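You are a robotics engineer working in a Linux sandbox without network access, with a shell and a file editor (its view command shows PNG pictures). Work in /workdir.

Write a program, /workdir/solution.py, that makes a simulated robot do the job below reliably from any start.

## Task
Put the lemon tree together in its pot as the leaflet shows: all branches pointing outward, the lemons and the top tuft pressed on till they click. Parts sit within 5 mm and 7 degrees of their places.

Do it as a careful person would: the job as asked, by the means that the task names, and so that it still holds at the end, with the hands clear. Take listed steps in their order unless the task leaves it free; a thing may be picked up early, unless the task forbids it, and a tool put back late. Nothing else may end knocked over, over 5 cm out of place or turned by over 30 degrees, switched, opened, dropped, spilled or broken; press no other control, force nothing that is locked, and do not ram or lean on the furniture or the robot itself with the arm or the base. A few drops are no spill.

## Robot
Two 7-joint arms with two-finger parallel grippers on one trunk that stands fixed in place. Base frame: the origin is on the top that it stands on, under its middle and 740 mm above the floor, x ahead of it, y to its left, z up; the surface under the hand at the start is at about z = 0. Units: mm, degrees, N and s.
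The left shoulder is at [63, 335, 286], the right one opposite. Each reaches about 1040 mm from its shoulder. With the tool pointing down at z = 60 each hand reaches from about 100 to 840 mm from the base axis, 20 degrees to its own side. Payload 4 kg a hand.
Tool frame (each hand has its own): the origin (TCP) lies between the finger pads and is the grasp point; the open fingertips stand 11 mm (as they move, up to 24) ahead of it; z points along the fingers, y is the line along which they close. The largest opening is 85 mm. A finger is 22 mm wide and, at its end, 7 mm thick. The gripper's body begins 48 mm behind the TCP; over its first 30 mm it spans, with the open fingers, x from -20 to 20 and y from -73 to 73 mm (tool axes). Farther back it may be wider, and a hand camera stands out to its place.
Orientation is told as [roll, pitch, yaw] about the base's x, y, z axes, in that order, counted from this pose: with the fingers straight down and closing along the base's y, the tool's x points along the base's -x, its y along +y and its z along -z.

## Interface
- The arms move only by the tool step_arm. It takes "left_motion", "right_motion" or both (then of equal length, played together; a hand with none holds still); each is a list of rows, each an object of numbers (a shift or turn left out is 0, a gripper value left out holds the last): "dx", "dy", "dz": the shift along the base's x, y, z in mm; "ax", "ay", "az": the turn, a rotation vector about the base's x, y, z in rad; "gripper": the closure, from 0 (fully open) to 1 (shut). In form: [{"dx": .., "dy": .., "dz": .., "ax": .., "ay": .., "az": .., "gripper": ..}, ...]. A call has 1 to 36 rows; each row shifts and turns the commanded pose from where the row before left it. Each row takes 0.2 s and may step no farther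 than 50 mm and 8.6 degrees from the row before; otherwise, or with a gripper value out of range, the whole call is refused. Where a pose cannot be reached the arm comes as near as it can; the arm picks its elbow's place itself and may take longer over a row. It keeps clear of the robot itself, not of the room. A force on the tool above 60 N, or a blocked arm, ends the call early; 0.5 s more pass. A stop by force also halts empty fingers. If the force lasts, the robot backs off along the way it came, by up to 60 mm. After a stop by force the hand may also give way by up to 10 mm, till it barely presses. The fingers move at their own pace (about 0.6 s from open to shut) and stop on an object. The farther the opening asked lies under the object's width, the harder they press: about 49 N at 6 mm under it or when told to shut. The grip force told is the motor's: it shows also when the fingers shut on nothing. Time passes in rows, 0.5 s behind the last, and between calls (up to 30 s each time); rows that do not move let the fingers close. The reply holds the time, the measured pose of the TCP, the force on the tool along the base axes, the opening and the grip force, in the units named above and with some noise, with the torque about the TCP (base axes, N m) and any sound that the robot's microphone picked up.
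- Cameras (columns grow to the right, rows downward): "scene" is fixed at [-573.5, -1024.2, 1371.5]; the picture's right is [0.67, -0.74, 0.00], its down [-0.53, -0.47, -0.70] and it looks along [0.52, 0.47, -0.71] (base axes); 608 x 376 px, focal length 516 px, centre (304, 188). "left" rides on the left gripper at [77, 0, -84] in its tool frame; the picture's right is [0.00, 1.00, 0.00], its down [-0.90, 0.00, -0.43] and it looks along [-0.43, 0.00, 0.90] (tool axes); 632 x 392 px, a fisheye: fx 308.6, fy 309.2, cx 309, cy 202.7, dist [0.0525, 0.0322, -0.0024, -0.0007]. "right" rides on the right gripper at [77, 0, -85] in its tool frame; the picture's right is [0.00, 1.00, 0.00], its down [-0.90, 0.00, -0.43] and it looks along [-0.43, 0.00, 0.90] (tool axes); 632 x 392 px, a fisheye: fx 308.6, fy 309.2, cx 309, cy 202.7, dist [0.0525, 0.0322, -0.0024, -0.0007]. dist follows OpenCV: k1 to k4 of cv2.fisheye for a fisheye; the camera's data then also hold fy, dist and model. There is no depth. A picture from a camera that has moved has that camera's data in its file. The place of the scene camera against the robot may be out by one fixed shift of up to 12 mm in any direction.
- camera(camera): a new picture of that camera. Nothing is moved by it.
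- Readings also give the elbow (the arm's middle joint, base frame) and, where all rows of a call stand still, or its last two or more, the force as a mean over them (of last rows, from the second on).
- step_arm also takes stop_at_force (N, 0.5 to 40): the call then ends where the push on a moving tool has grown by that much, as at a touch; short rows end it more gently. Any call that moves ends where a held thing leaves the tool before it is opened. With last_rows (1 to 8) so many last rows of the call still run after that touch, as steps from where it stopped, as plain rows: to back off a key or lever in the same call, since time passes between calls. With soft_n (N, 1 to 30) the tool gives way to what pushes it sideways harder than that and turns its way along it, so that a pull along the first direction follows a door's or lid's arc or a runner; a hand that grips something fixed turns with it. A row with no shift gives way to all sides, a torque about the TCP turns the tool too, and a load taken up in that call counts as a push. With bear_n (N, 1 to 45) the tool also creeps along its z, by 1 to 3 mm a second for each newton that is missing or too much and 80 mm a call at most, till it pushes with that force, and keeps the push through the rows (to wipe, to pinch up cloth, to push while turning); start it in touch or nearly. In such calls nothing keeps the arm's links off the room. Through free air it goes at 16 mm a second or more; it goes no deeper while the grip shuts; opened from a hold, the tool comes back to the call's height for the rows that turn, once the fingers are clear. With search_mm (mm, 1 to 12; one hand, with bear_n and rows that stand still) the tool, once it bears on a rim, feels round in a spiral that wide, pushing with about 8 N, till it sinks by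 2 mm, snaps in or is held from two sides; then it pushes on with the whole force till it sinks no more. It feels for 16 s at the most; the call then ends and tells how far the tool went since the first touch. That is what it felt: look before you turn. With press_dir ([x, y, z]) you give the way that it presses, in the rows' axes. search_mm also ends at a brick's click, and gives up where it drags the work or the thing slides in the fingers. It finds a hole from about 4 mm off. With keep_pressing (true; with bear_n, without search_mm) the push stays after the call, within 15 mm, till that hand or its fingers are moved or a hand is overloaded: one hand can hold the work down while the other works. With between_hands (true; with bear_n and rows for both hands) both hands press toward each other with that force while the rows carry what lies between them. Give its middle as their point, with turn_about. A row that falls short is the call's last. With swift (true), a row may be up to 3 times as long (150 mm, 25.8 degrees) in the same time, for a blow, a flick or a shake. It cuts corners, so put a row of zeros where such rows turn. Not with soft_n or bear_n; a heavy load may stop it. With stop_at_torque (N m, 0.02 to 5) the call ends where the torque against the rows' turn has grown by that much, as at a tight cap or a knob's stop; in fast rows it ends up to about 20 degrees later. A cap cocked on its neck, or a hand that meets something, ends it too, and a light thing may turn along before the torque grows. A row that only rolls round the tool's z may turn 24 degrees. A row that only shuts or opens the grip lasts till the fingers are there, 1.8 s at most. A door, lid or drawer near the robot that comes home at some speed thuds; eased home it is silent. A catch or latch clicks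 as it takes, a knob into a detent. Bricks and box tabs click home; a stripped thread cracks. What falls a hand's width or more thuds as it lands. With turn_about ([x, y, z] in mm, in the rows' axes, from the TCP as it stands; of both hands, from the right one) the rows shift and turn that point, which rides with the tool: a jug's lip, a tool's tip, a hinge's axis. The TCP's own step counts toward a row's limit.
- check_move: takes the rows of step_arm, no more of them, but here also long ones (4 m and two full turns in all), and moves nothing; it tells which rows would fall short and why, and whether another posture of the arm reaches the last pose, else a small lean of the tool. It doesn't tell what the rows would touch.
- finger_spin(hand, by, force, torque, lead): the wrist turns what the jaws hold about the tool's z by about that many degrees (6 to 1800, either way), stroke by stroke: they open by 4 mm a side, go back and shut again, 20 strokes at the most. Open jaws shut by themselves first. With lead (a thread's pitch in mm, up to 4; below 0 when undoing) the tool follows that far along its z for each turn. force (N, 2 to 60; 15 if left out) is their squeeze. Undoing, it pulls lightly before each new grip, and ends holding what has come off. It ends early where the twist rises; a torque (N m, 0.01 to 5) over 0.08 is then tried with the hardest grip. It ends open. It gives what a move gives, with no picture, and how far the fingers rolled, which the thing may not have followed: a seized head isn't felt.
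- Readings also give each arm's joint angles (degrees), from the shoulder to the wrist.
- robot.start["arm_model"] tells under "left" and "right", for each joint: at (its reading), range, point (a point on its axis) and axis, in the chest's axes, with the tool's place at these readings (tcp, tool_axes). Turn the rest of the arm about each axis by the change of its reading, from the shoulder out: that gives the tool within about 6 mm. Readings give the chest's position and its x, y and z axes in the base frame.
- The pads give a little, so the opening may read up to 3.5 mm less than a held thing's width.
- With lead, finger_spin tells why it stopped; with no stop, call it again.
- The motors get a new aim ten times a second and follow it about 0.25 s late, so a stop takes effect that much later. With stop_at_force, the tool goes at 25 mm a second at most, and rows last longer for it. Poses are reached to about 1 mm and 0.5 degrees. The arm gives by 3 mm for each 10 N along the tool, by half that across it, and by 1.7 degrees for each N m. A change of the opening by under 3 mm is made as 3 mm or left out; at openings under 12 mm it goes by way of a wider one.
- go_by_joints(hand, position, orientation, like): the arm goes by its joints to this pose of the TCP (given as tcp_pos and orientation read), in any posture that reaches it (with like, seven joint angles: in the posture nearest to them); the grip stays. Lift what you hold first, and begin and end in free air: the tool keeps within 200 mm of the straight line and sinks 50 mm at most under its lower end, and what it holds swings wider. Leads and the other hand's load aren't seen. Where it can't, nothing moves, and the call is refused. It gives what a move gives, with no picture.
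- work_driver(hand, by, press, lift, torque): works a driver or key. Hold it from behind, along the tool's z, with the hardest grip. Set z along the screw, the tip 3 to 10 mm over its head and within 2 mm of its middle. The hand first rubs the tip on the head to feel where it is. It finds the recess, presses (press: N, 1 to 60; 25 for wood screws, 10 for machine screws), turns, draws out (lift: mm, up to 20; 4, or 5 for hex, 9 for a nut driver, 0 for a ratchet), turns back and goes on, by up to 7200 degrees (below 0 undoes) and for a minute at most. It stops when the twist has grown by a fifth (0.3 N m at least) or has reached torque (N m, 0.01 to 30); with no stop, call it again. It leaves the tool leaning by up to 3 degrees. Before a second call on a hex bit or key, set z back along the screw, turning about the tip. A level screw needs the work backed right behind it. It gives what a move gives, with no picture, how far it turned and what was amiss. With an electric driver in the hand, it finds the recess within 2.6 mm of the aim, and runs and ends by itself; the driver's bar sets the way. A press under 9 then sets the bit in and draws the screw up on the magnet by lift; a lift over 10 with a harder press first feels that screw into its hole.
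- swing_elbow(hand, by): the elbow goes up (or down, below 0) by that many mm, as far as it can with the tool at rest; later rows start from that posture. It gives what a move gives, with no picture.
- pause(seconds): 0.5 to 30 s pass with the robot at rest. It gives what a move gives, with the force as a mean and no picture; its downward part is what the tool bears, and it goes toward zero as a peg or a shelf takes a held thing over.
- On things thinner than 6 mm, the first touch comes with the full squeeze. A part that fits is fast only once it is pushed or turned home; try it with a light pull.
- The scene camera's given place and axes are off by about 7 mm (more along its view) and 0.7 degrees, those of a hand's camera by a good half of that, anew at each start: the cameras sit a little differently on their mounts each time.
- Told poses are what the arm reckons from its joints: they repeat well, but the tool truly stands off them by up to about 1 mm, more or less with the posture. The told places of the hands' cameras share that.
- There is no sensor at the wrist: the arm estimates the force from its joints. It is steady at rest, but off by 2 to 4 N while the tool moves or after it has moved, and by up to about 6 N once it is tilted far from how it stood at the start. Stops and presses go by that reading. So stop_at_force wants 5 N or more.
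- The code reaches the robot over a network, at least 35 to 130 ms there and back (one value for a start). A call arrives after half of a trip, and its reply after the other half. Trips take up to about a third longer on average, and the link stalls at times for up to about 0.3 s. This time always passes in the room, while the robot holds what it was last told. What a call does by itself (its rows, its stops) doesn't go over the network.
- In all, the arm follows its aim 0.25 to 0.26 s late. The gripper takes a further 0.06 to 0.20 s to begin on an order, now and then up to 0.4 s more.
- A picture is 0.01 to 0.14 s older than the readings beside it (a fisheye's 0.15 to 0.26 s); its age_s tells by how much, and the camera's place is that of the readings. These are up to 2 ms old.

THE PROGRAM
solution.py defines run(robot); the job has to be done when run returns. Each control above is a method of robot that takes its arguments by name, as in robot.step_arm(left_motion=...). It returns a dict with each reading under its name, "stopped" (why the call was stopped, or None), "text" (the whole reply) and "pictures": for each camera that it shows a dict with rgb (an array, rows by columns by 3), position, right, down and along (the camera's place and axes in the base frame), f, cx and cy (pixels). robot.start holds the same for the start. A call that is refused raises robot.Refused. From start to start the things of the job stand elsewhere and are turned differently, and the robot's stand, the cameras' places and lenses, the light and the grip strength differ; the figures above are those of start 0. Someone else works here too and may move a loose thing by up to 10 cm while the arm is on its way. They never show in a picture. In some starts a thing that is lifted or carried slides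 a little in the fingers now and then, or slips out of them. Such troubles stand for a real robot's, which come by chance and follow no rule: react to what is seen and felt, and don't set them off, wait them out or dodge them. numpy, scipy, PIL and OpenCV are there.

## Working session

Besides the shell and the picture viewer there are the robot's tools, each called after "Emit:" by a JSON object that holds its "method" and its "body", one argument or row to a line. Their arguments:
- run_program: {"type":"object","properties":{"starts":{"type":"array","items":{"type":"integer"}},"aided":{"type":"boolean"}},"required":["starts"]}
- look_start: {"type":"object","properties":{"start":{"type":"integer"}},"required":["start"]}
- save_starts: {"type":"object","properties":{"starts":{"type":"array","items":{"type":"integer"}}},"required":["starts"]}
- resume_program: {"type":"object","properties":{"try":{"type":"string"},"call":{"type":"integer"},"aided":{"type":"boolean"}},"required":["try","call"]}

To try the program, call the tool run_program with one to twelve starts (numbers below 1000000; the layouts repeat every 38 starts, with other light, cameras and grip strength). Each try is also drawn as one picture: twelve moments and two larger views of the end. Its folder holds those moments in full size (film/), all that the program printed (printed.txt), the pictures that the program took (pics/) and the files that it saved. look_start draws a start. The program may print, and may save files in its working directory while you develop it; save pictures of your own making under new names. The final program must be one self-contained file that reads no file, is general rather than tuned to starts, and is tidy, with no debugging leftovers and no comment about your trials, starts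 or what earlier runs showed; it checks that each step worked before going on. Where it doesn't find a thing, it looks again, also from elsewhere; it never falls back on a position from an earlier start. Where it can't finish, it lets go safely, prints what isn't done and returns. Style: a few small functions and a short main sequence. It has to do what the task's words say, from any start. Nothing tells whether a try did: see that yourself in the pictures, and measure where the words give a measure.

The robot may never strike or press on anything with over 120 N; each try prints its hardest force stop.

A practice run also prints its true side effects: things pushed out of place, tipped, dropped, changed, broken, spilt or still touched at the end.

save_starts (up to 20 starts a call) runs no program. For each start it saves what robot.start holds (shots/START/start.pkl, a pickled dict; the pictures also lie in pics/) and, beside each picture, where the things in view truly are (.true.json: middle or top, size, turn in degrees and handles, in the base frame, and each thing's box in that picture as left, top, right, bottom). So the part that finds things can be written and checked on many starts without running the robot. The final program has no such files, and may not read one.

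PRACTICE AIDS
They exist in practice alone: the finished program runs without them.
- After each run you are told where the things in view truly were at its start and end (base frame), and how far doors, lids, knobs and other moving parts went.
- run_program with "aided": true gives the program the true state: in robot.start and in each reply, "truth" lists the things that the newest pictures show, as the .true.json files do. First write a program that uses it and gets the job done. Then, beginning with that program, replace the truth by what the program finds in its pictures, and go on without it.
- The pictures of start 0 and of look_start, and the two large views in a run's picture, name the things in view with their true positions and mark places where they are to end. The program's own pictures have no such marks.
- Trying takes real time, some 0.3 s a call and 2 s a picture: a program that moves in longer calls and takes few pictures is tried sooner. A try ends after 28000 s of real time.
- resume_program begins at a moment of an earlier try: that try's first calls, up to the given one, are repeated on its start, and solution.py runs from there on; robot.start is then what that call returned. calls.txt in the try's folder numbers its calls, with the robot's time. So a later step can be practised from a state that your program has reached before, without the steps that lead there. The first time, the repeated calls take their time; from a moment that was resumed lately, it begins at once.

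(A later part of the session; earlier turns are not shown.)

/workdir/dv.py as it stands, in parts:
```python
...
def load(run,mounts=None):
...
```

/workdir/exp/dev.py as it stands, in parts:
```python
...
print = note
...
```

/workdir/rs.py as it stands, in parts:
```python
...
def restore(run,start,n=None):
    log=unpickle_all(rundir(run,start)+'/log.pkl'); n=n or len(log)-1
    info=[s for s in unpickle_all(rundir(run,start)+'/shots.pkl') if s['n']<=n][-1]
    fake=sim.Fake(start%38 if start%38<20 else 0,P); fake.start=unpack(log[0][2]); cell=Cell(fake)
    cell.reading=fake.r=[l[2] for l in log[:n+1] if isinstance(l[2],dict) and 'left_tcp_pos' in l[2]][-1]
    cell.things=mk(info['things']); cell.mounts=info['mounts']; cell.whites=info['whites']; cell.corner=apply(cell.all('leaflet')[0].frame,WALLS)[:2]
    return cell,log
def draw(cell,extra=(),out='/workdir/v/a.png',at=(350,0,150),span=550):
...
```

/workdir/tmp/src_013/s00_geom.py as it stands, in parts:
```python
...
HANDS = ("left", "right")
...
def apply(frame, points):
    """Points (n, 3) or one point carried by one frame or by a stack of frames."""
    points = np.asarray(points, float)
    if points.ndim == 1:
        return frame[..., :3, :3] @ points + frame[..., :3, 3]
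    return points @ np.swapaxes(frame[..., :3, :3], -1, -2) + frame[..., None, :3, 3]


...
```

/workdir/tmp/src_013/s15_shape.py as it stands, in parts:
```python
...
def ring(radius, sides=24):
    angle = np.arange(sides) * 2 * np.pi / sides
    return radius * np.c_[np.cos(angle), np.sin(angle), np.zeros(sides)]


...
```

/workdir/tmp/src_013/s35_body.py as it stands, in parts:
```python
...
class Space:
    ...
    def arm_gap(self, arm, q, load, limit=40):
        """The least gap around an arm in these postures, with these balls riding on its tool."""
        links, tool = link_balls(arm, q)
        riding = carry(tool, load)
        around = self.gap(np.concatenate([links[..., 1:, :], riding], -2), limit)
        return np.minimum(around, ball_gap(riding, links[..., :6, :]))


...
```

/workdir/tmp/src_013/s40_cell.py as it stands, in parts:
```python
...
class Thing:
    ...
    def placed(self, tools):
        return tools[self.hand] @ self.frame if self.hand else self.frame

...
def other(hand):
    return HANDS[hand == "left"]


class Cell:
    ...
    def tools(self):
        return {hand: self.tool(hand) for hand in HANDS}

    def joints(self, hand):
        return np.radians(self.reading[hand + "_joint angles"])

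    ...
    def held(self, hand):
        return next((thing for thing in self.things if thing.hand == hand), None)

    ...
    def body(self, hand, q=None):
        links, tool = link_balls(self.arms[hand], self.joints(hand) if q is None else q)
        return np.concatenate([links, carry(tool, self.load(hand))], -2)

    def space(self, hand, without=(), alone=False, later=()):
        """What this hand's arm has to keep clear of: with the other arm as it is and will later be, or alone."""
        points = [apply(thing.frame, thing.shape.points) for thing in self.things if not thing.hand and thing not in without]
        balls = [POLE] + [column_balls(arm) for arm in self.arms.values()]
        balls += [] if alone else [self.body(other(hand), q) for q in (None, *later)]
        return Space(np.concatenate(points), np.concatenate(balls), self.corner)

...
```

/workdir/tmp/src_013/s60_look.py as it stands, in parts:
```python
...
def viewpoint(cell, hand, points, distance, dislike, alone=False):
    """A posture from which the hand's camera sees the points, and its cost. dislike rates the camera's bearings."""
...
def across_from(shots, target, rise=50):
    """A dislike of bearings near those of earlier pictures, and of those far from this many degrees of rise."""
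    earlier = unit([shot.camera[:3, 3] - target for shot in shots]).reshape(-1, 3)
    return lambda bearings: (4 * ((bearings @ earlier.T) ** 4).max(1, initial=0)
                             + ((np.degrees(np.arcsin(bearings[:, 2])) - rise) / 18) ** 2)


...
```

```bash
cd /workdir && cat src/s55_find.py src/s25_fit.py
```

```text
from s45_colour import *


# ---------------------------------------------------------------- finding things

GRID = 5
KIT = {"thick trunk": 1, "branch": 4, "lemon": 4, "thin trunk": 1, "tuft": 1, "sprig": 4}


def views_of(shots, depths, points, layers):
    """Sums over the pictures of the layers' values at these points, and how many pictures show each."""
    sums = counts = 0
    for shot, depth in zip(shots, depths):
        pixels, dist = shot.project(points, shot.camera.astype(np.float32))
        seen = visible(shot, pixels, dist, depth, 0)
        sums, counts = sums + layers(shot)[(..., *cells_of(shot, pixels))] * seen, counts + seen
    return sums, counts


def find_leaflet(shots):
    """The leaflet, by its nine drawings; it always stands at the same place on the table, by the far wall."""
    places = np.stack(np.meshgrid(np.arange(-120.0, 71, 5), np.arange(-100, 700, 5), 0), -1)
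    y, rise, aside, above = np.meshgrid((-135, 0, 135), (52, 140, 228), (0, -42, 42), (-10, 0, 10), indexing="ij")
    points = np.stack([568 + (rise + above) / 2, y + aside, (rise + above) * 0.866], -1) + places.reshape(-1, 1, 1, 1, 1, 3)
    sums, counts = views_of(shots, [shot.robot_depth for shot in shots], points, lambda shot: shot.cell_maps[DARK])
    dark = sums.sum(-1) / np.maximum(counts.sum(-1), 1)
    paper = dark[..., 1:].max(-1)
    contrast = (np.clip(dark[..., 0] - paper, -0.1, 0.3) - np.clip(paper - 0.1, 0, 0.2)) * counts.any(-1).all(-1)
    scores = ndimage.uniform_filter(contrast.sum((1, 2)).reshape(places.shape[:2]), 3)
    return Thing("leaflet", shift(places.reshape(-1, 3)[np.argmax(scores)]))


def table_of(things):
    """The lowest and the highest corner of the room over the table in which things may lie."""
    return apply(next(thing for thing in things if thing.kind == "leaflet").frame, [[-70, -935, 0], [775, 345, 135]])


def open_view(shot, things):
    """How far each cell of a picture sees: to 0 where it shows a known part or looks past the table."""
    low, high = table_of(things)
    ground = shot.ground(CELL)[..., :2]
    parts = [thing for thing in things if thing.kind in KIT]
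    taken = depth_map(shot, parts) < shot.robot_depth
    taken |= (ground[..., 0] < low[0]) | (ground[..., 1] < low[1]) | (ground[..., 1] > high[1])
    return np.where(taken, 0, depth_map(shot, [thing for thing in things if thing.kind not in KIT]))


class Evidence:
    """For the cells of a box, how far the pictures agree that each holds each colour."""

    def __init__(self, shots, depths, low, high):
        self.low = np.asarray(low, float)
        axes = [np.arange(a, b + 1, GRID, dtype=np.float32) for a, b in zip(low, high)]
        self.grid = np.zeros((DARK, *map(len, axes)), np.float32)
        for k, z in enumerate(axes[2]):
            cells = np.stack(np.broadcast_arrays(axes[0][:, None], axes[1], z), -1)
            sums, counts = views_of(shots, depths, cells, lambda shot: shot.cell_maps[:DARK])
            self.grid[..., k] = sums / (counts + 0.8)

    def peaks(self, colour, count):
        grid = ndimage.gaussian_filter(self.grid[colour], 0.7)
        cells = np.argwhere((grid > 0.25) & (grid >= 0.93 * ndimage.maximum_filter(grid, 3)))
        places = self.low + GRID * cells[np.argsort(-grid[tuple(cells.T)])]
        return places[np.sort(thin_out(places, 9))[:count]]

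    def score(self, shape, frames):
        points, colours, weights = shape.probes
        places = apply(frames.astype(np.float32), points)
        cells = np.clip(((places - self.low) / GRID + 0.5).astype(int), 0, np.array(self.grid.shape[1:]) - 1)
        sunk = np.maximum(0, -places[..., weights > 0, 2].min(-1))
        return self.grid[colours, cells[..., 0], cells[..., 1], cells[..., 2]] @ weights - 0.03 * sunk


def level(shots, things, z):
    low, high = table_of(things)
    return Evidence(shots, [open_view(shot, things) for shot in shots], (*low[:2], z), (*high[:2], z))


def find_racks(shots, things, mount=play(0, 0)):
    """The two wooden racks, as the largest patches of wood at their height."""
    evidence, racks = level(shots, things, 30), []
    wood = (evidence.grid[[WOOD, PEEL], ..., 0].sum(0) > 0.45).astype(np.uint8)
    wood = cv2.morphologyEx(cv2.morphologyEx(wood, cv2.MORPH_OPEN, np.ones((5, 5))), cv2.MORPH_CLOSE, np.ones((7, 7)))
    patches = ndimage.label(wood)[0]
    for patch in np.argsort(-np.bincount(patches.ravel())[1:])[:2] + 1:
        centre, size, angle = cv2.minAreaRect(np.argwhere(patches == patch).astype(np.float32))
        racks.append(Thing("rack", shift(np.r_[evidence.low[:2] + GRID * np.array(centre), 0]) @ turn(Z, angle + 90 * (size[0] < size[1]))))
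    fit(shots, dict.fromkeys(racks, play((10, 10, 0), (0, 0, 5))), things + racks, 10, mount=mount)
    return racks


def find_pot(shots, things):
    """The pot, as the largest patch of green at the height of its moss; its turn is that of the square socket."""
    evidence = level(shots, things, 74)
    moss = ndimage.gaussian_filter(evidence.grid[MOSS, ..., 0], 7)
    place = np.r_[evidence.low[:2] + GRID * np.array(np.unravel_index(np.argmax(moss), moss.shape)), 0]
    turns = shift(place) @ turn(Z, np.arange(0, 90, 18))
    return best_fit(shots, Thing("pot", turns[0]), things, turns, play((8, 8, 0), (0, 0, 15)), 12)


def best_fit(shots, thing, things, frames, slack, reach, loyalty=0.0):
    """Fits a thing from each of these poses and leaves it at the one that agrees best, with a loyalty to the first one's turn."""
    tried = []
    for thing.frame in frames:
        head_start = loyalty * (apart(thing.frame, frames[0])[1] < 1)
        fit(shots, {thing: slack}, things, reach)
        tried.append((agreement(shots, thing, things)[0] + head_start, thing.frame))
    thing.frame = max(tried, key=lambda entry: entry[0])[1]
    return thing


def climb(evidence, shape, frames, pivot, scale, rng):
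    """Shakes these poses, ever more gently, into better agreement with the evidence."""
    for size in 0.8 ** np.arange(9):
        changes = rng.normal(size=(len(frames), 24, 6)) * scale * size
        changes[:, 0] = 0
        middles = apply(frames, pivot)[:, None]
        tries = pose(spin(changes[..., 3:]), middles + changes[..., :3]) @ shift(-middles) @ frames[:, None]
        frames = tries[np.arange(len(frames)), np.argmax(evidence.score(shape, tries), 1)]
    return frames


def distinct(kind, frames, pivot, mm, turned):
    """These poses without the ones that are close to an earlier one."""
    axes = [0, 2] if kind in ("branch", "sprig") else [] if kind == "lemon" else [2]
    keys = np.c_[apply(frames, pivot) / mm, frames[:, :3, axes].reshape(len(frames), -1) / turned]
    keep = np.ones(len(frames), bool)
    for i, key in enumerate(keys):
        if keep[i]:
            keep[i + 1:] &= abs(keys[i + 1:] - key).max(1) > 1
    return frames[keep]


def guesses(evidence, kind, pinned, rng):
    """Poses at which the evidence speaks for a part: standing on a rack's pin, or lying anyhow."""
    shape = SHAPES[kind]
    core = np.concatenate(shape.cores[min(shape.cores)])
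    pivot = core[np.argmin(np.linalg.norm(core - core.mean(0), axis=1))]
    frames = [np.zeros((0, 4, 4))]
    for peak in evidence.peaks(min(shape.cores), 400):
        tries = (shift([*peak[:2], 30]) @ turn(Z, np.arange(0, 120, 15)) if pinned
                 else pose(Rotation.random(1000, rng).as_matrix(), peak) @ shift(-pivot))
        scores = evidence.score(shape, tries)
        best = np.argsort(-scores)[:1 if pinned else 4]
        frames.append(tries[best[scores[best] > 0.12]])
    frames = np.concatenate(frames)
    if len(frames):
        frames = distinct(kind, frames[np.argsort(-evidence.score(shape, frames))], pivot, 12, 0.45)[:400]
        frames = climb(evidence, shape, frames, pivot, play((4, 4, 0), (0, 0, 9)) if pinned else play(4, 12), rng)
        scores = evidence.score(shape, frames)
        frames = distinct(kind, frames[np.argsort(-scores)], pivot, 14, 0.5)[:(scores > 0.2).sum()]
    return frames[:120]


def loose_play(thing):
    return play((5, 5, 0.2), (0.1, 0.1, 15)) if thing.pinned else play(5, 12)


class Offer:
    """A guess at a part, with the cells that it covers in each picture and how well they have its colours."""

    def __init__(self, part, shots, depths, fitted=False):
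        self.part, self.fitted, self.prints = part, fitted, {}
        points = apply(part.frame, part.shape.points[::1 if fitted else 2])
        colours = part.shape.colours[::1 if fitted else 2]
        for shot, depth in zip(shots, depths):
            if shot.inside(shot.project(points[::40])[0]).any():
                pixels, dist = shot.project(points)
                seen = visible(shot, pixels, dist, depth, 3) & (colours < DARK)
                cells = np.ravel_multi_index(cells_of(shot, pixels[seen]), depth.shape)
                likely = shot.cell_maps.reshape(-1, depth.size)[colours[seen], cells]
                order = np.argsort(-likely)
                cells, first = np.unique(cells[order], return_index=True)
                self.prints[shot] = cells, likely[order][first]

    def gain(self, free):
        return sum((likely - 0.4) @ free[shot][cells] for shot, (cells, likely) in self.prints.items())

    def area(self):
        return 1 + sum(len(cells) for cells, _ in self.prints.values())

    def promise(self, free):
        return self.gain(free) * (1.1 if self.part.pinned else 1) + (0 if self.fitted else 0.12 * self.area())


def find_parts(shots, things, kinds, rng, box=None):
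    """Those of the wanted parts that the pictures show besides the known things; the best explanations come first."""
    depths = [open_view(shot, things) for shot in shots]
    evidence = Evidence(shots, depths, *(box or table_of(things)))
    offers = [Offer(Thing(kind, frame, pinned), shots, depths) for kind in dict.fromkeys(kinds)
              for pinned in {False, kind in ("lemon", "tuft")} for frame in guesses(evidence, kind, pinned, rng)]
    free, found, kinds = {shot: np.ones(depths[0].size, bool) for shot in shots}, [], list(kinds)
    while offers:
        offer = max(offers, key=lambda entry: entry.promise(free))
        offers.remove(offer)
        if not offer.fitted:
            fit(list(offer.prints), {offer.part: loose_play(offer.part)}, things + found)
            offers.append(Offer(offer.part, shots, depths, True))
        elif offer.gain(free) > 0.1 * offer.area():
            found.append(offer.part)
            kinds.remove(offer.part.kind)
            for shot, (cells, _) in offer.prints.items():
                free[shot][cells] = False
        offers = [entry for entry in offers if entry.part.kind in kinds and entry.gain(free) > -0.03 * entry.area()]
    return found
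from s20_view import *
from s15_shape import *


# ---------------------------------------------------------------- fitting shapes to pictures

def cells_of(shot, pixels):
    cells = np.clip((pixels / CELL + 0.5).astype(int), 0, (shot.size - 1) // CELL)
    return cells[..., 1], cells[..., 0]


def depth_map(shot, things, camera=None):
    """How far away the robot or the nearest of these things is in each cell of the picture."""
    depth = np.full_like(shot.robot_depth, 1e4)
    for thing in things:
        pixels, dist = shot.project(apply(thing.shown(shot.tools), thing.shape.points), camera)
        keep = shot.inside(pixels)
        np.minimum.at(depth, cells_of(shot, pixels[keep]), dist[keep].astype(np.float32))
    return np.minimum(cv2.morphologyEx(depth, cv2.MORPH_OPEN, np.ones((3, 3))), shot.robot_depth)


def visible(shot, pixels, dist, depth, slack):
    return shot.inside(pixels, 5) & (dist < depth[cells_of(shot, pixels)] + slack)


def outline(shot, shape, frame, camera, depth):
    """The shape's edges that this picture should show: places, outward normals, lengths in pixels, colours."""
    back = np.linalg.inv(frame)
    sight = shape.edges[:, 0] - apply(back, camera[:3, 3])
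    facing = np.einsum("nfk,nk->nf", shape.edges[:, 3:], unit(sight))
    keep = (facing[:, 0] * facing[:, 1] < 0) & ((shape.edge_colours != DARK) | (facing[:, 0] < -0.3))
    edges, colours = shape.edges[keep], shape.edge_colours[keep]
    across = np.cross(unit(sight[keep]), edges[:, 1])
    normals = unit((across * np.sign((across * edges[:, 2]).sum(1))[:, None]) @ back[:3, :3])
    places = apply(frame, edges[:, 0])
    pixels, dist = shot.project(places, camera)
    seen = visible(shot, pixels, dist, depth, 12)
    if seen.any():
        # An edge in front of the shape's own colour does not show.
        zoom = shot.focal[0] / np.median(dist)
        behind = cKDTree(np.c_[shot.project(apply(frame, shape.points), camera)[0], 99 * shape.colours], balanced_tree=False)
        beside = shot.project(places + normals * (shape.grain + 1.5 / zoom), camera)[0]
        seen &= behind.query(np.c_[beside, 99 * colours], distance_upper_bound=0.7 * shape.grain * zoom)[0] > 99
    return places[seen], normals[seen], (np.linalg.norm(across, axis=1) * shot.focal[0] / dist)[seen], colours[seen]


def find_edges(shot, camera, places, normals, colours, reach):
    """How many pixels outward from each place its edge really lies, and how clear that edge is."""
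    pixels, dist = shot.project(places, camera)
    step = (shot.project(places + normals * dist[:, None] / shot.focal[0], camera)[0] - pixels)[:, None]
    offsets = np.arange(-reach - 3, reach + 4.0)
    profile = np.zeros((len(places), len(offsets)), np.float32)
    for colour in np.unique(colours):
        rows = colours == colour
        profile[rows] = sample(shot.maps[colour], pixels[rows, None] + offsets[:, None] * step[rows]) / SHADES
    drop = ndimage.correlate1d(profile, np.array([1, 2, 1, 0, -1, -2, -1]) / 4, axis=1)[:, 3:-3]
    best = np.argmax(np.minimum(drop, 0.7 + 0.1 * drop) * (1 - 0.5 * (offsets[3:-3] / reach) ** 2), 1)
    found, clear = offsets[3:-3][best], np.clip(2.5 * drop[np.arange(len(best)), best] - 0.5, 0, 1)
    for _ in range(2):
        rgb = sample(shot.rgb, pixels[:, None] + (found[:, None] + np.arange(-2.5, 2.6, 0.5))[..., None] * step)
        outer = rgb[:, -2:].mean(1)
        contrast = rgb[:, :2].mean(1) - outer
        share = np.einsum("nsk,nk->ns", rgb[:, 2:-2] - outer[:, None], contrast) / ((contrast ** 2).sum(1)[:, None] + 1)
        found = found + np.clip(0.5 * share.sum(1) - 1.75, -1, 1)
    return found, clear * np.clip(np.linalg.norm(contrast, axis=1) / 25, 0, 1)


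def nudged(frame, change, pivot=(0, 0, 0)):
    """The frame after a shift and a small turn about the pivot."""
    return shift(change[:3] + pivot) @ pose(spin(change[3:])) @ shift(-np.asarray(pivot)) @ frame


def levers(frame, places, normals, pivot=(0, 0, 0)):
    """How far each place moves along its normal with shifts and turns in this frame's axes."""
    normals = normals @ frame[:3, :3]
    return np.c_[normals, np.cross(apply(inv(frame), places) - pivot, normals)]


def edge_terms(shot, camera, thing, pivot, depth, reach):
    """A thing's edge offsets in one picture, their weights, and their levers for the thing and for the camera."""
    places, normals, lengths, colours = outline(shot, thing.shape, thing.shown(shot.tools), camera, depth)
    if len(places) < 6:
        return None
    offsets, clear = find_edges(shot, camera, places, normals, colours, reach)
    normals = normals * shot.focal[0] / np.linalg.norm(places - camera[:3, 3], axis=1)[:, None]
    home = shot.tools[thing.hand] if thing.hand else np.eye(4)
    return offsets, clear * np.minimum(lengths, 4) / 4, levers(home, places, normals, pivot), -levers(camera, places, normals)


def robust_step(terms, state, slack, scale):
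    """The change of the state that best explains the edge offsets, with little heed to stray ones."""
    step = np.zeros(len(state))
    for _ in range(5):
        normal, pull = np.diag(slack ** -2), -state * slack ** -2
        for columns, offsets, weights, jac in terms:
            weighted = jac.T * weights / (1 + ((offsets - jac @ step[columns]) / scale) ** 2)
            normal[np.ix_(columns, columns)] += weighted @ jac
            pull[columns] += weighted @ offsets
        step = np.linalg.solve(normal, pull)
    return step


def play(mm, degrees):
    """How far a pose may be off, along and about its three axes."""
    return np.r_[np.broadcast_to(mm, 3), np.radians(np.broadcast_to(degrees, 3))] + 1e-6


def fit(shots, free, things, reach=6, shake=None, mount=play(0, 0)):
    """Moves the free things (each with its play) till their outlines lie on the pictures' edges.

    A tuple of things moves as one. Each picture's camera may be off by its shake, which it keeps if that is given;
    with a play for the mount the cameras are calibrated too.
    """
    groups = [group if isinstance(group, tuple) else (group,) for group in free]
    pivots, starts = [group[0].middle() for group in groups], {thing: thing.frame for group in groups for thing in group}
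    slack = np.concatenate([*free.values(), *(shake or [play(0.4, 0.06)] * len(shots)), mount, mount])
    state, block = np.zeros((len(slack) // 6, 6)), np.arange(len(slack)).reshape(-1, 6)
    state[len(free):-2] = [shot.shake for shot in shots]
    behind = [depth_map(shot, [thing for thing in things if thing not in starts]) for shot in shots]
    for span in np.maximum(2, np.round(reach * 0.62 ** np.arange(3 + int(np.log2(reach)))).astype(int)):
        terms = []
        for k, shot in enumerate(shots):
            own, mounted = len(free) + k, HANDS.index(shot.hand) - 2
            camera = shot.told @ shot.mounts[shot.hand] @ nudged(np.eye(4), state[own] + state[mounted])
            depth = np.minimum(behind[k], depth_map(shot, starts, camera))
            for i, thing in ((i, thing) for i, group in enumerate(groups) for thing in group):
                found = edge_terms(shot, camera, thing, pivots[i] + state[i, :3], depth, span)
                if found:
                    terms.append((block[[i, own, mounted]].ravel(), *found[:2], np.hstack([*found[2:], found[3]])))
        state += robust_step(terms, state.ravel(), slack, 0.25 * span).reshape(-1, 6)
        for group, change, pivot in zip(groups, state, pivots):
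            for thing in group:
                thing.frame = nudged(starts[thing], change, pivot)
    for shot, change in zip(shots, state[len(free):] if shake else ()):
        shot.shake = change
    for hand, change in zip(HANDS, state[-2:]):
        shots[0].mounts[hand] = shots[0].mounts[hand] @ nudged(np.eye(4), change)


def agreement(shots, thing, things):
    """The share of a thing's outline in these pictures that has an edge of its colour, and that outline's length."""
    met = total = 0
    for shot in shots:
        depth = depth_map(shot, {thing, *things})
        places, normals, lengths, colours = outline(shot, thing.shape, thing.shown(shot.tools), shot.camera, depth)
        if len(places):
            offsets, clear = find_edges(shot, shot.camera, places, normals, colours, 3)
            near = abs(offsets) < 1.2 + 0.8 * shot.focal[0] / np.linalg.norm(places - shot.camera[:3, 3], axis=1)
            met, total = met + (lengths * near * (clear > 0.2)).sum(), total + lengths.sum()
    return met / max(total, 1), total
```

```bash
cd /workdir && cat src/s00_geom.py src/s10_kin.py src/s20_view.py src/s45_colour.py | cut -c1-170; cat t35.py
```

```text
import collections
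import contextlib
import functools
import itertools

import cv2
import numpy as np
from scipy import ndimage
from scipy.sparse import csgraph
from scipy.spatial import cKDTree
from scipy.spatial.transform import Rotation

HANDS = ("left", "right")
X, Y, Z = np.eye(3)
DOWN = np.diag([-1.0, 1.0, -1.0])


class Setback(Exception):
    """A step did not work; it may be tried again."""


class NoWay(Setback):
    """An arm cannot get to a posture."""


# ---------------------------------------------------------------- poses (4 x 4, mm)

def unit(v):
    v = np.asarray(v, float)
    return v / np.maximum(np.linalg.norm(v, axis=-1, keepdims=True), 1e-9)


def pose(rot=np.eye(3), pos=(0, 0, 0)):
    rot, pos = np.asarray(rot, float), np.asarray(pos, float)
    out = np.zeros(np.broadcast_shapes(rot.shape[:-2], pos.shape[:-1]) + (4, 4))
    out[..., :3, :3], out[..., :3, 3], out[..., 3, 3] = rot, pos, 1
    return out


def spin(vec):
    """Rotation matrices of rotation vectors."""
    vec = np.asarray(vec, float)
    return Rotation.from_rotvec(vec.reshape(-1, 3)).as_matrix().reshape(vec.shape[:-1] + (3, 3))


def turn(axis, degrees):
    return pose(spin(np.radians(degrees)[..., None] * unit(axis)))


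def shift(vec):
    return pose(pos=vec)


def inv(frame):
    back = np.swapaxes(frame[..., :3, :3], -1, -2)
    return pose(back, -(back @ frame[..., :3, 3:])[..., 0])


def apply(frame, points):
    """Points (n, 3) or one point carried by one frame or by a stack of frames."""
    points = np.asarray(points, float)
    if points.ndim == 1:
        return frame[..., :3, :3] @ points + frame[..., :3, 3]
    return points @ np.swapaxes(frame[..., :3, :3], -1, -2) + frame[..., None, :3, 3]


def rotvec(rot):
    return Rotation.from_matrix(rot.reshape(-1, 3, 3)).as_rotvec().reshape(rot.shape[:-2] + (3,))


def gap(a, b):
    """The shift and the rotation vector, both in base axes, that lead from pose a to pose b."""
    return b[..., :3, 3] - a[..., :3, 3], rotvec(b[..., :3, :3] @ np.swapaxes(a[..., :3, :3], -1, -2))


def apart(a, b):
    """How far two poses differ, in mm and degrees."""
    step, twist = gap(a, b)
    return np.linalg.norm(step, axis=-1), np.degrees(np.linalg.norm(twist, axis=-1))


def between(a, b, shares):
    step, twist = gap(a, b)
    shares = np.asarray(shares, float)[..., None]
    return pose(spin(shares * twist) @ a[:3, :3], a[:3, 3] + shares * step)


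def frame_from(z, y, pos=(0, 0, 0)):
    """The frame with this z axis and a y axis as near to y as may be."""
    z = unit(z)
    x = unit(np.cross(y, z))
    return pose(np.stack(np.broadcast_arrays(x, np.cross(z, x), z), -1), pos)


def wrap(angle, period=2 * np.pi):
    return (angle + period / 2) % period - period / 2
from s00_geom import *


# ---------------------------------------------------------------- arm kinematics

def euler_zyz(rot, sign):
    """Angles a, b, c with rot = Rz(a) Ry(b) Rz(c), where b has the given sign."""
    return (np.arctan2(sign * rot[..., 1, 2], sign * rot[..., 0, 2]),
            sign * np.arccos(np.clip(rot[..., 2, 2], -1, 1)),
            np.arctan2(sign * rot[..., 2, 1], -sign * rot[..., 2, 0]))


class Arm:
    """Forward and inverse kinematics of one arm; joint angles are in rad."""

    def __init__(self, model, chest):
        self.limits = np.radians(model["range"])
        self.points, self.axes, back = [], [], shift(chest)
        for point, axis, at in zip(np.array(model["point"]), unit(model["axis"]), model["at"]):
            self.points.append(apply(back, point))
            self.axes.append(back[:3, :3] @ axis)
            back = back @ shift(point) @ turn(axis, -at) @ shift(-point)
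        self.tool = back @ frame_from(model["tool_axes"][2], model["tool_axes"][1], model["tcp"])
        self.points, self.axes = np.array(self.points), np.array(self.axes)
        self.signs = np.sign(self.axes.sum(1))
        self.shoulder = np.r_[self.points[0, :2], self.points[1, 2]]
        self.upper, self.fore, self.hand = np.diff(np.r_[self.points[[1, 3, 5], 2], self.tool[2, 3]])

    def chain(self, q):
        """Joint points, joint axes and the tool's pose."""
        rot, pos, points, axes = np.eye(3), np.zeros(q.shape[:-1] + (3,)), [], []
        for i, (point, axis) in enumerate(zip(self.points, self.axes)):
            cross = np.cross(np.eye(3), axis)
            angle = q[..., i, None, None]
            points.append(rot @ point + pos)
            rot = rot @ (np.eye(3) + np.sin(angle) * cross + (1 - np.cos(angle)) * (cross @ cross))
            axes.append(rot @ axis)
            pos = points[-1] - rot @ point
        return np.stack(points, -2), np.stack(axes, -2), pose(rot, pos) @ self.tool

    def polish(self, q, target, rounds=3):
        """The postures next to q that reach the targets, and how far they stay off."""
        for _ in range(rounds):
            points, axes, tool = self.chain(q)
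            step, twist = gap(tool, target)
            jac = np.concatenate([np.cross(axes, tool[..., None, :3, 3] - points) / 300, axes], -1)
            miss = np.concatenate([step / 300, twist], -1)[..., None]
            q = q + (jac @ np.linalg.solve(np.swapaxes(jac, -1, -2) @ jac + 1e-4 * np.eye(6), miss))[..., 0]
        mm, degrees = apart(self.chain(q)[2], target)
        return q, mm + degrees

    def postures(self, targets, swivels=np.arange(-90, 91, 15)):
        """For n tool poses, (n, m, 7) postures that about reach them; NaN where none does."""
        reach = (targets[:, :3, 3] - self.hand * targets[:, :3, 2] - self.shoulder)[:, None]
        length = np.linalg.norm(reach, axis=-1)
        with np.errstate(invalid="ignore"):
            bend = np.arccos((length ** 2 - self.upper ** 2 - self.fore ** 2) / (2 * self.upper * self.fore))
        rise = np.nan_to_num(np.arctan2(self.fore * np.sin(bend), self.upper + self.fore * np.cos(bend)))
        along = unit(reach)
        side = unit(np.cross(Z, along))
        angle = np.radians(swivels)[None, :, None]
        hinge = np.cos(angle) * side + np.sin(angle) * np.cross(along, side)
        limb = np.cos(rise)[..., None] * along + np.sin(rise)[..., None] * np.cross(along, hinge)
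        upper = frame_from(limb, hinge)[..., :3, :3]
        fore = upper @ spin(np.nan_to_num(bend)[..., None] * Y)
        wrist = np.swapaxes(fore, -1, -2) @ (targets[:, None, :3, :3] @ self.tool[:3, :3].T)
        found = [np.stack(np.broadcast_arrays(*euler_zyz(upper, a), bend, *euler_zyz(wrist, b)), -1)
                 for a in (1, -1) for b in (1, -1)]
        return np.concatenate(found, 1) * self.signs

    def margin(self, q):
        """Degrees left to the nearest joint limit."""
        room = np.minimum(q - self.limits[:, 0], self.limits[:, 1] - q).min(-1)
        return np.nan_to_num(np.degrees(room), nan=-99)
from s10_kin import *


# ---------------------------------------------------------------- pictures

class Shot:
    """A hand camera's picture, with the tools' poses and the robot's body at that time."""

    def __init__(self, picture, hand, tools, body, mounts):
        self.hand, self.tools, self.body, self.mounts = hand, tools, body, mounts
        self.rgb = np.ascontiguousarray(picture["rgb"], np.uint8)
        self.size = np.array(self.rgb.shape[1::-1])
        self.told = frame_from(picture["along"], picture["down"], picture["position"])
        self.focal = np.array([picture["f"], picture.get("fy", picture["f"])])
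        self.centre = np.array([picture["cx"], picture["cy"]])
        self.dist = np.r_[np.asarray(picture["dist"])[::-1], 1]
        self.maps, self.shake = None, np.zeros(6)

    @property
    def camera(self):
        return self.told @ self.mounts[self.hand] @ pose(spin(self.shake[3:]), self.shake[:3])

    def project(self, points, camera=None):
        """Pixels and distances of points in the base frame."""
        camera = self.camera if camera is None else camera
        local = (points - camera[:3, 3]) @ camera[:3, :3]
        radius = np.maximum(np.hypot(local[..., 0], local[..., 1]), 1e-6)
        angle = np.minimum(np.arctan2(radius, local[..., 2]), 1.5)
        scale = angle * np.polyval(self.dist, angle ** 2) / radius
        return local[..., :2] * scale[..., None] * self.focal + self.centre, np.hypot(radius, local[..., 2])

    def inside(self, pixels, border=0):
        return ((pixels >= border) & (pixels <= self.size - 1 - border)).all(-1)

    def rays(self, step):
        """The lines of sight, in base axes, of every so many pixels."""
        flat = (np.stack(np.meshgrid(*(np.arange(0, n, step) for n in self.size)), -1) - self.centre) / self.focal
        angles = np.linspace(0, 1.4, 200)
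        angle = np.interp(np.linalg.norm(flat, axis=-1), angles * np.polyval(self.dist, angles ** 2), angles)[..., None]
        return np.concatenate([unit(flat) * np.sin(angle), np.cos(angle)], -1) @ self.camera[:3, :3].T

    def ground(self, step):
        """Where those lines meet the table's plane."""
        rays, eye = self.rays(step), self.camera[:3, 3]
        return eye + rays * eye[2] / np.maximum(-rays[..., 2:], 1e-3)

    def robot_depth(self):
        """How far away the robot's own body is in each cell of the picture."""
        rays, centres = self.rays(CELL).astype(np.float32), self.body[:, :3] - self.camera[:3, 3]
        depth, dist = np.full(rays.shape[:2], 1e4, np.float32), np.linalg.norm(centres, axis=1)
        ahead = (centres @ self.camera[:3, 2] + self.body[:, 3] > 0.3 * dist) & (dist > self.body[:, 3] + 12)
        for centre, far, radius in zip(centres[ahead], dist[ahead], self.body[ahead, 3]):
            hit = rays @ centre.astype(np.float32) > np.sqrt(far ** 2 - (radius + 1) ** 2)
            depth[hit] = np.minimum(depth[hit], far - radius - 8)
        return depth


CELL = 3
SHADES = 56


def sample(image, pixels):
    """An image's values at an (n, m, 2) array of pixels."""
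    return cv2.remap(image, pixels.astype(np.float32), None, cv2.INTER_LINEAR, borderMode=cv2.BORDER_REPLICATE) / np.float32(1)
from s40_cell import *


# ---------------------------------------------------------------- colours

# Log odds, as quadratic forms in a pixel's hue and brightness beside the table's.
COLOUR_MODEL = [[0.3, 7.2, -1.3, -3.5, 3.2, -3.4, 1.1, 1.0, -3.0, -2.3],      # bark
                [1.1, -5.3, -0.5, -2.3, 2.4, -1.1, 0.8, 2.4, 0.5, -0.2],      # leaf
                [-0.9, -2.3, 1.5, 4.0, 1.1, -0.2, -1.0, 2.3, 0.6, -0.2],      # peel
                [0.0, 4.2, 4.6, 2.5, -9.9, 8.4, 4.1, -0.6, -0.8, 0.7],        # rack wood
                [-4.4, -2.3, 7.2, -2.6, -6.6, -5.8, -2.3, -0.2, -2.4, -3.1],  # moss
                [6.4, -2.4, -2.6, 1.6, -5.2, 1.1, -0.4, 2.6, 1.4, 2.9],       # white, grey and black
                [-1.7, 7.8, -4.8, 0.1, 9.3, -2.1, -4.5, -6.6, 3.3, 0.8],      # red floor boards
                [-0.8, -7.0, -4.1, 0.3, 5.7, 3.1, 2.2, -1.0, 0.3, 1.3]]       # teal paint


def table_white(shots):
    """The colour of the grey table in these pictures."""
    pixels = []
    for shot in shots:
        ground = shot.ground(CELL)
        middle = (abs(ground[..., :2] - (280, 20)) < (280, 400)).all(-1) & (shot.robot_depth > 5e3)
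        pixels.append(shot.rgb[::CELL, ::CELL][middle])
    pixels = np.concatenate(pixels).astype(float)
    tint = np.ptp(np.log(pixels + 4), axis=1)
    pixels = pixels[tint < np.median(tint) + 0.03]
    return np.median(pixels[pixels.sum(1) > np.median(pixels.sum(1))], 0)


def paint(shot, white):
    """Gives a picture a map for each colour, of how likely each pixel shows it, and a map of darkness."""
    red, green, blue = np.log(cv2.GaussianBlur(np.float32(shot.rgb), (0, 0), 0.7) / np.float32(white) + 0.04).transpose(2, 0, 1)
    light = (red + green + blue) / 3
    terms = itertools.combinations_with_replacement([light * 0 + 1, 4 * (red - green), 4 * np.minimum(green - blue, 1.5), light], 2)
    odds = np.tensordot(np.float32(COLOUR_MODEL), np.array([a * b for a, b in terms]), 1)
    odds = np.exp(odds - odds.max(0))
    maps = np.r_[odds[:DARK] / odds.sum(0), -1.2 * light[None]]
    # A lemon's shiny rim is as pale as wood.
    wide = np.ones((19, 19), np.uint8)
    maps[PEEL] += cv2.morphologyEx(maps[WOOD], cv2.MORPH_TOPHAT, wide) * cv2.dilate(maps[PEEL], wide)
    shot.maps = np.clip((maps + 0.6) * SHADES, 0, 255).astype(np.uint8)
    shot.cell_maps = np.array([cv2.blur(layer, (CELL, CELL))[::CELL, ::CELL] for layer in maps])
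"""when did things move without being held (by the truth in the log)"""
from dv import *
import sys
run=int(sys.argv[1])
for start in map(int,sys.argv[2:]):
    log=unpickle_all(rundir(run,start)+'/log.pkl'); known=[]; print('start',start); tcp={}
    for n,(name,kw,r) in enumerate(log):
        if isinstance(r,str): continue
        if 'left_tcp_pos' in r: tcp={h:np.array(r[h+'_tcp_pos']) for h in ('left','right')}; w={h:r[h+'_grip_width'] for h in tcp}
        for t in r.get('truth') or []:
            c=np.array(t['centre'],float)
            if any(np.linalg.norm(c-tcp[h])<75 and w[h]<50 for h in tcp) or (c[2]>110 and 'pot' not in t['name']): continue
            same=[k for k in known if k['name']==t['name'] and np.linalg.norm(k['c']-c)<2.5 and abs((k['yaw']-t['yaw']+180)%360-180)<(3 if 'pot' in t['name'] else 999)]
            if same: same[0]['last']=n
            else: known.append(dict(name=t['name'],c=c,first=n,last=n,tilt=t.get('tilt'),yaw=t['yaw']))
    for k in known:
        if k['first']>85:
            prev=[p for p in known if p['name']==k['name'] and p['last']<k['first']]
            p=min(prev,key=lambda p:np.linalg.norm(p['c']-k['c'])) if prev else None
            print('  ',k['name'],k['c'],'tilt',k['tilt'],'yaw',k['yaw'],'seen',k['first'],'-',k['last'],'| before',p and (p['c'],p['tilt'],p['yaw'],p['last']))
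```

```bash
cd /workdir && export OMP_NUM_THREADS=1 OPENBLAS_NUM_THREADS=1 && (python3 t35.py 13 6 47 48 12 52 15 92 17 56 19; python3 t35.py 12 13 39 4 41 43 6 8 83; python3 t35.py 11 0 11 13 2 6 9) 2>&1 | cut -c1-170; ls runs/013_start56; grep -c "not where it was\|has shifted" runs/01[123]*/notes.txt
```

```text
start 6
   thick trunk [ 374. -125.   96.] tilt 0 yaw 14.0 seen 117 - 1104 | before (array([ 503., -541.,   17.]), 79, 25.0, 92)
   blossom sprig [531. 261.  18.] tilt 91 yaw -81.0 seen 156 - 1010 | before (array([ 376., -266.,   18.]), 91, -112.0, 140)
start 47
   lemon board [298. 441.  21.] tilt 0 yaw -95.0 seen 93 - 852 | before None
   thick trunk [388. 176.  96.] tilt 0 yaw -137.0 seen 125 - 995 | before (array([122., 122.,  17.]), 79, -157.0, 95)
start 48
   sprig board [ 452. -211.   21.] tilt 0 yaw -94.0 seen 106 - 914 | before None
   thick trunk [382.  63.  96.] tilt 0 yaw 89.0 seen 124 - 974 | before (array([ 226., -141.,   17.]), 79, -54.0, 94)
start 12
   thick trunk [ 239. -200.   96.] tilt 0 yaw -31.0 seen 127 - 1050 | before (array([ 487., -266.,   17.]), 79, -96.0, 96)
start 52
   thick trunk [463. -53.  96.] tilt 0 yaw 22.0 seen 125 - 966 | before (array([ 204., -207.,   17.]), 79, 71.0, 96)
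start 15
   thick trunk [ 480. -190.   96.] tilt 0 yaw 164.0 seen 123 - 1030 | before (array([ 274., -128.,   17.]), 79, 174.0, 94)
   lemon board [380. 125.  21.] tilt 0 yaw -90.0 seen 310 - 887 | before None
   sprig board [ 379. -383.   21.] tilt 0 yaw -90.0 seen 318 - 847 | before None
start 92
   lemon board [337. 177.  21.] tilt 0 yaw -88.0 seen 86 - 939 | before None
   sprig board [ 330. -335.   21.] tilt 0 yaw -90.0 seen 88 - 1013 | before None
   thick trunk [329. -35.  96.] tilt 0 yaw -99.0 seen 125 - 1066 | before (array([207.,  40.,  17.]), 79, 70.0, 94)
start 17
   thick trunk [435.  93.  96.] tilt 0 yaw -160.0 seen 121 - 977 | before (array([573.,  19.,  17.]), 79, -11.0, 92)
   sprig board [ 380. -185.   21.] tilt 0 yaw -90.0 seen 148 - 913 | before None
start 56
   thick trunk [339. 254.  96.] tilt 0 yaw -157.0 seen 124 - 1075 | before (array([ 359., -250.,   17.]), 79, -156.0, 94)
   blossom sprig [437. 153.  27.] tilt 143 yaw -9.0 seen 774 - 999 | before (array([599., 200.,  20.]), 20, -179.0, 767)
start 19
   thick trunk [385. 132.  96.] tilt 0 yaw -178.0 seen 120 - 1041 | before (array([502., 197.,  17.]), 79, 14.0, 94)
   lemon board [381. 360.  21.] tilt 0 yaw -81.0 seen 137 - 779 | before None
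   painted pot [387. 133.  40.] tilt 0 yaw 3.0 seen 997 - 1041 | before (array([385., 132.,  40.]), 0, 0.0, 996)
start 13
   thick trunk [311. 303.  96.] tilt 0 yaw -87.0 seen 128 - 992 | before (array([ 233., -125.,   18.]), 80, -75.0, 99)
start 39
   sprig board [ 486. -322.   21.] tilt 0 yaw -95.0 seen 89 - 801 | before None
   thick trunk [309. -52.  96.] tilt 0 yaw -158.0 seen 125 - 917 | before (array([ 252., -566.,   17.]), 79, -115.0, 95)
start 4
   thick trunk [ 441. -301.   96.] tilt 0 yaw -88.0 seen 130 - 953 | before (array([ 119., -450.,   31.]), 98, -125.0, 89)
   lemon board [358.  66.  21.] tilt 0 yaw -97.0 seen 250 - 913 | before None
start 41
   thick trunk [417.   8.  96.] tilt 0 yaw 49.0 seen 122 - 1001 | before (array([ 686., -343.,   17.]), 79, -126.0, 94)
start 43
   lemon board [380. 106.  21.] tilt 0 yaw -93.0 seen 112 - 963 | before None
   thick trunk [ 357. -106.   96.] tilt 0 yaw -86.0 seen 121 - 1008 | before (array([ 640., -290.,   17.]), 79, 159.0, 92)
   sprig board [ 452. -322.   21.] tilt 0 yaw -90.0 seen 123 - 971 | before None
start 6
   thick trunk [ 374. -125.   96.] tilt 0 yaw -166.0 seen 123 - 1243 | before (array([ 503., -541.,   17.]), 79, 25.0, 92)
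   blossom sprig [530. 281.  18.] tilt 91 yaw -82.0 seen 160 - 989 | before (array([ 376., -266.,   18.]), 91, -112.0, 146)
   blossom sprig [332. 357.  18.] tilt 91 yaw -113.0 seen 1085 - 1147 | before (array([530., 281.,  18.]), 91, -82.0, 989)
   blossom sprig [473. 384.  18.] tilt 91 yaw -83.0 seen 1241 - 1243 | before (array([530., 281.,  18.]), 91, -82.0, 989)
start 8
   blossom sprig [ 290. -496.   47.] tilt 166 yaw 12.0 seen 100 - 100 | before (array([ 333., -465.,   45.]), 2, -96.0, 99)
   blossom sprig [ 203. -504.   20.] tilt 20 yaw 179.0 seen 101 - 814 | before (array([ 210., -503.,   20.]), 20, 179.0, 100)
   blossom sprig [ 249. -516.   27.] tilt 143 yaw 35.0 seen 101 - 815 | before (array([ 210., -503.,   20.]), 20, 179.0, 100)
   thick trunk [ 541. -147.   96.] tilt 0 yaw -179.0 seen 128 - 1178 | before (array([ 382., -471.,   18.]), 80, 73.0, 98)
   lemon board [355. 119.  21.] tilt 0 yaw -90.0 seen 259 - 747 | before None
   sprig board [ 300. -357.   21.] tilt 0 yaw -96.0 seen 325 - 907 | before None
   blossom sprig [ 194. -505.   20.] tilt 20 yaw 178.0 seen 818 - 986 | before (array([ 203., -504.,   20.]), 20, 179.0, 814)
start 83
   thick trunk [353. 224.  96.] tilt 0 yaw 106.0 seen 121 - 950 | before (array([519.,  -7.,  17.]), 79, -142.0, 92)
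start 0
   thick trunk [ 400. -152.   96.] tilt 0 yaw -160.0 seen 125 - 1418 | before (array([ 391., -509.,   18.]), 80, 107.0, 91)
   blossom sprig [299. 326.  20.] tilt 20 yaw -124.0 seen 1076 - 1148 | before (array([ 129., -472.,   20.]), 20, -71.0, 856)
   blossom sprig [ 122. -381.   36.] tilt 179 yaw 58.0 seen 1195 - 1195 | before (array([ 178., -361.,   25.]), 14, 4.0, 1194)
   blossom sprig [ 113. -388.   32.] tilt 169 yaw 47.0 seen 1196 - 1235 | before (array([ 122., -381.,   36.]), 179, 58.0, 1195)
   blossom sprig [280. 322.  32.] tilt 169 yaw 78.0 seen 1297 - 1363 | before (array([299., 326.,  20.]), 20, -124.0, 1148)
   blossom sprig [312. 323.  27.] tilt 143 yaw 176.0 seen 1414 - 1418 | before (array([299., 326.,  20.]), 20, -124.0, 1148)
start 11
   thick trunk [ 571. -285.   96.] tilt 0 yaw -77.0 seen 130 - 1025 | before (array([ 336., -444.,   48.]), 80, -39.0, 98)
   thin trunk [ 180. -445.   21.] tilt 91 yaw -179.0 seen 602 - 602 | before (array([ 179., -379.,   21.]), 90, 176.0, 601)
   thin trunk [ 182. -465.   21.] tilt 90 yaw -178.0 seen 603 - 638 | before (array([ 180., -445.,   21.]), 91, -179.0, 602)
start 13
   thick trunk [312. 303.  96.] tilt 0 yaw -87.0 seen 130 - 1095 | before (array([ 233., -125.,   18.]), 80, -75.0, 101)
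start 2
   thick trunk [522.  92.  96.] tilt 0 yaw -154.0 seen 121 - 1334 | before (array([173., -12.,  17.]), 79, 151.0, 93)
   blossom sprig [ 525. -315.   18.] tilt 91 yaw -63.0 seen 152 - 990 | before (array([328.,  24.,  27.]), 126, -176.0, 141)
   sprig board [355. -90.  21.] tilt 0 yaw -88.0 seen 161 - 1284 | before None
   lemon board [377. 439.  21.] tilt 0 yaw -82.0 seen 173 - 1279 | before None
   blossom sprig [ 433. -308.   27.] tilt 143 yaw -129.0 seen 991 - 1243 | before (array([ 525., -315.,   18.]), 91, -63.0, 990)
   blossom sprig [ 325. -301.   20.] tilt 20 yaw -179.0 seen 1065 - 1129 | before (array([ 320., -328.,   20.]), 20, 161.0, 940)
start 6
   thick trunk [ 374. -125.   96.] tilt 0 yaw -166.0 seen 121 - 178 | before (array([ 503., -541.,   17.]), 79, 25.0, 91)
   blossom sprig [ 422. -231.   18.] tilt 91 yaw -111.0 seen 135 - 170 | before (array([ 376., -266.,   18.]), 91, -112.0, 134)
start 9
   sprig board [330. -85.  21.] tilt 0 yaw -90.0 seen 112 - 1016 | before None
   thick trunk [388. 176.  96.] tilt 0 yaw -138.0 seen 121 - 617 | before (array([122., 122.,  17.]), 79, -157.0, 91)
   lemon board [298. 441.  21.] tilt 0 yaw -95.0 seen 132 - 1017 | before None
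   painted pot [386. 175.  40.] tilt 0 yaw -50.0 seen 472 - 1017 | before (array([388., 176.,  40.]), 0, -47.0, 471)
   thick trunk [385. 177.  96.] tilt 3 yaw -141.0 seen 472 - 1012 | before (array([122., 122.,  17.]), 79, -157.0, 91)
   thick trunk [385. 174.  96.] tilt 1 yaw -142.0 seen 478 - 733 | before (array([122., 122.,  17.]), 79, -157.0, 91)
calls.txt
film
film.png
fits.pkl
log.pkl
notes.txt
pics
printed.txt
shots.pkl
solution.py
states.pkl
runs/011_start0/notes.txt:1
runs/011_start11/notes.txt:1
runs/011_start13/notes.txt:0
runs/011_start2/notes.txt:0
runs/011_start6/notes.txt:1
runs/011_start9/notes.txt:0
runs/012_start13/notes.txt:0
runs/012_start39/notes.txt:0
runs/012_start4/notes.txt:0
runs/012_start41/notes.txt:1
runs/012_start43/notes.txt:1
runs/012_start6/notes.txt:0
runs/012_start8/notes.txt:1
runs/012_start83/notes.txt:0
runs/013_start12/notes.txt:0
runs/013_start15/notes.txt:0
runs/013_start17/notes.txt:0
runs/013_start19/notes.txt:0
runs/013_start47/notes.txt:0
runs/013_start48/notes.txt:0
runs/013_start52/notes.txt:0
runs/013_start56/notes.txt:2
runs/013_start6/notes.txt:0
runs/013_start92/notes.txt:2
```

```bash
cd /workdir && export OMP_NUM_THREADS=1 OPENBLAS_NUM_THREADS=1 && cat > t53.py <<'EOF'
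from rs import *
import dv
np.set_printoptions(precision=0,suppress=True,linewidth=170)
outs=[]
for i,(start,n) in enumerate(((56,816),(52,682),(12,368))):
    cell,log=restore(13,start,n)
    hand=[h for h in HANDS if cell.held(h)][0]; part=cell.held(hand); o=other(hand)
    pts=apply(part.placed(cell.tools()),ring(9,6)-4*Z)
    q,c=viewpoint(cell,o,pts,165,across_from([],pts.mean(0),30))
    print(start,o,np.degrees(cell.joints(o)),np.degrees(q),cell.space(o).arm_gap(cell.arms[o],np.array([cell.joints(o),q]),cell.load(o)))
    draw(cell,[cell.body(o,q)],out=f'/workdir/v/b{i}.png',span=700,at=(250,0,350))
    outs.append(cv2.imread(f'/workdir/v/b{i}.png'))
im=np.vstack(outs); cv2.imwrite('v/a.png',cv2.resize(im,None,fx=.8,fy=.8,interpolation=cv2.INTER_AREA))
EOF
python3 t53.py
```

```text
56 left [ -6. -17.  59.  88.  15. 101. 157.] [-57.  42. -22. 106. -26.  93. 136.] [40. 18.]
52 left [ 90.  57.  17.  82.  86.  45. -49.] [  96.   56.   18.   89.   67.   92. -106.] [20. 20.]
12 right [ 24. -13.  33.  91.   7. 100.  70.] [-60.  59. -17. 113. -16.  95. 136.] [40. 31.]
```

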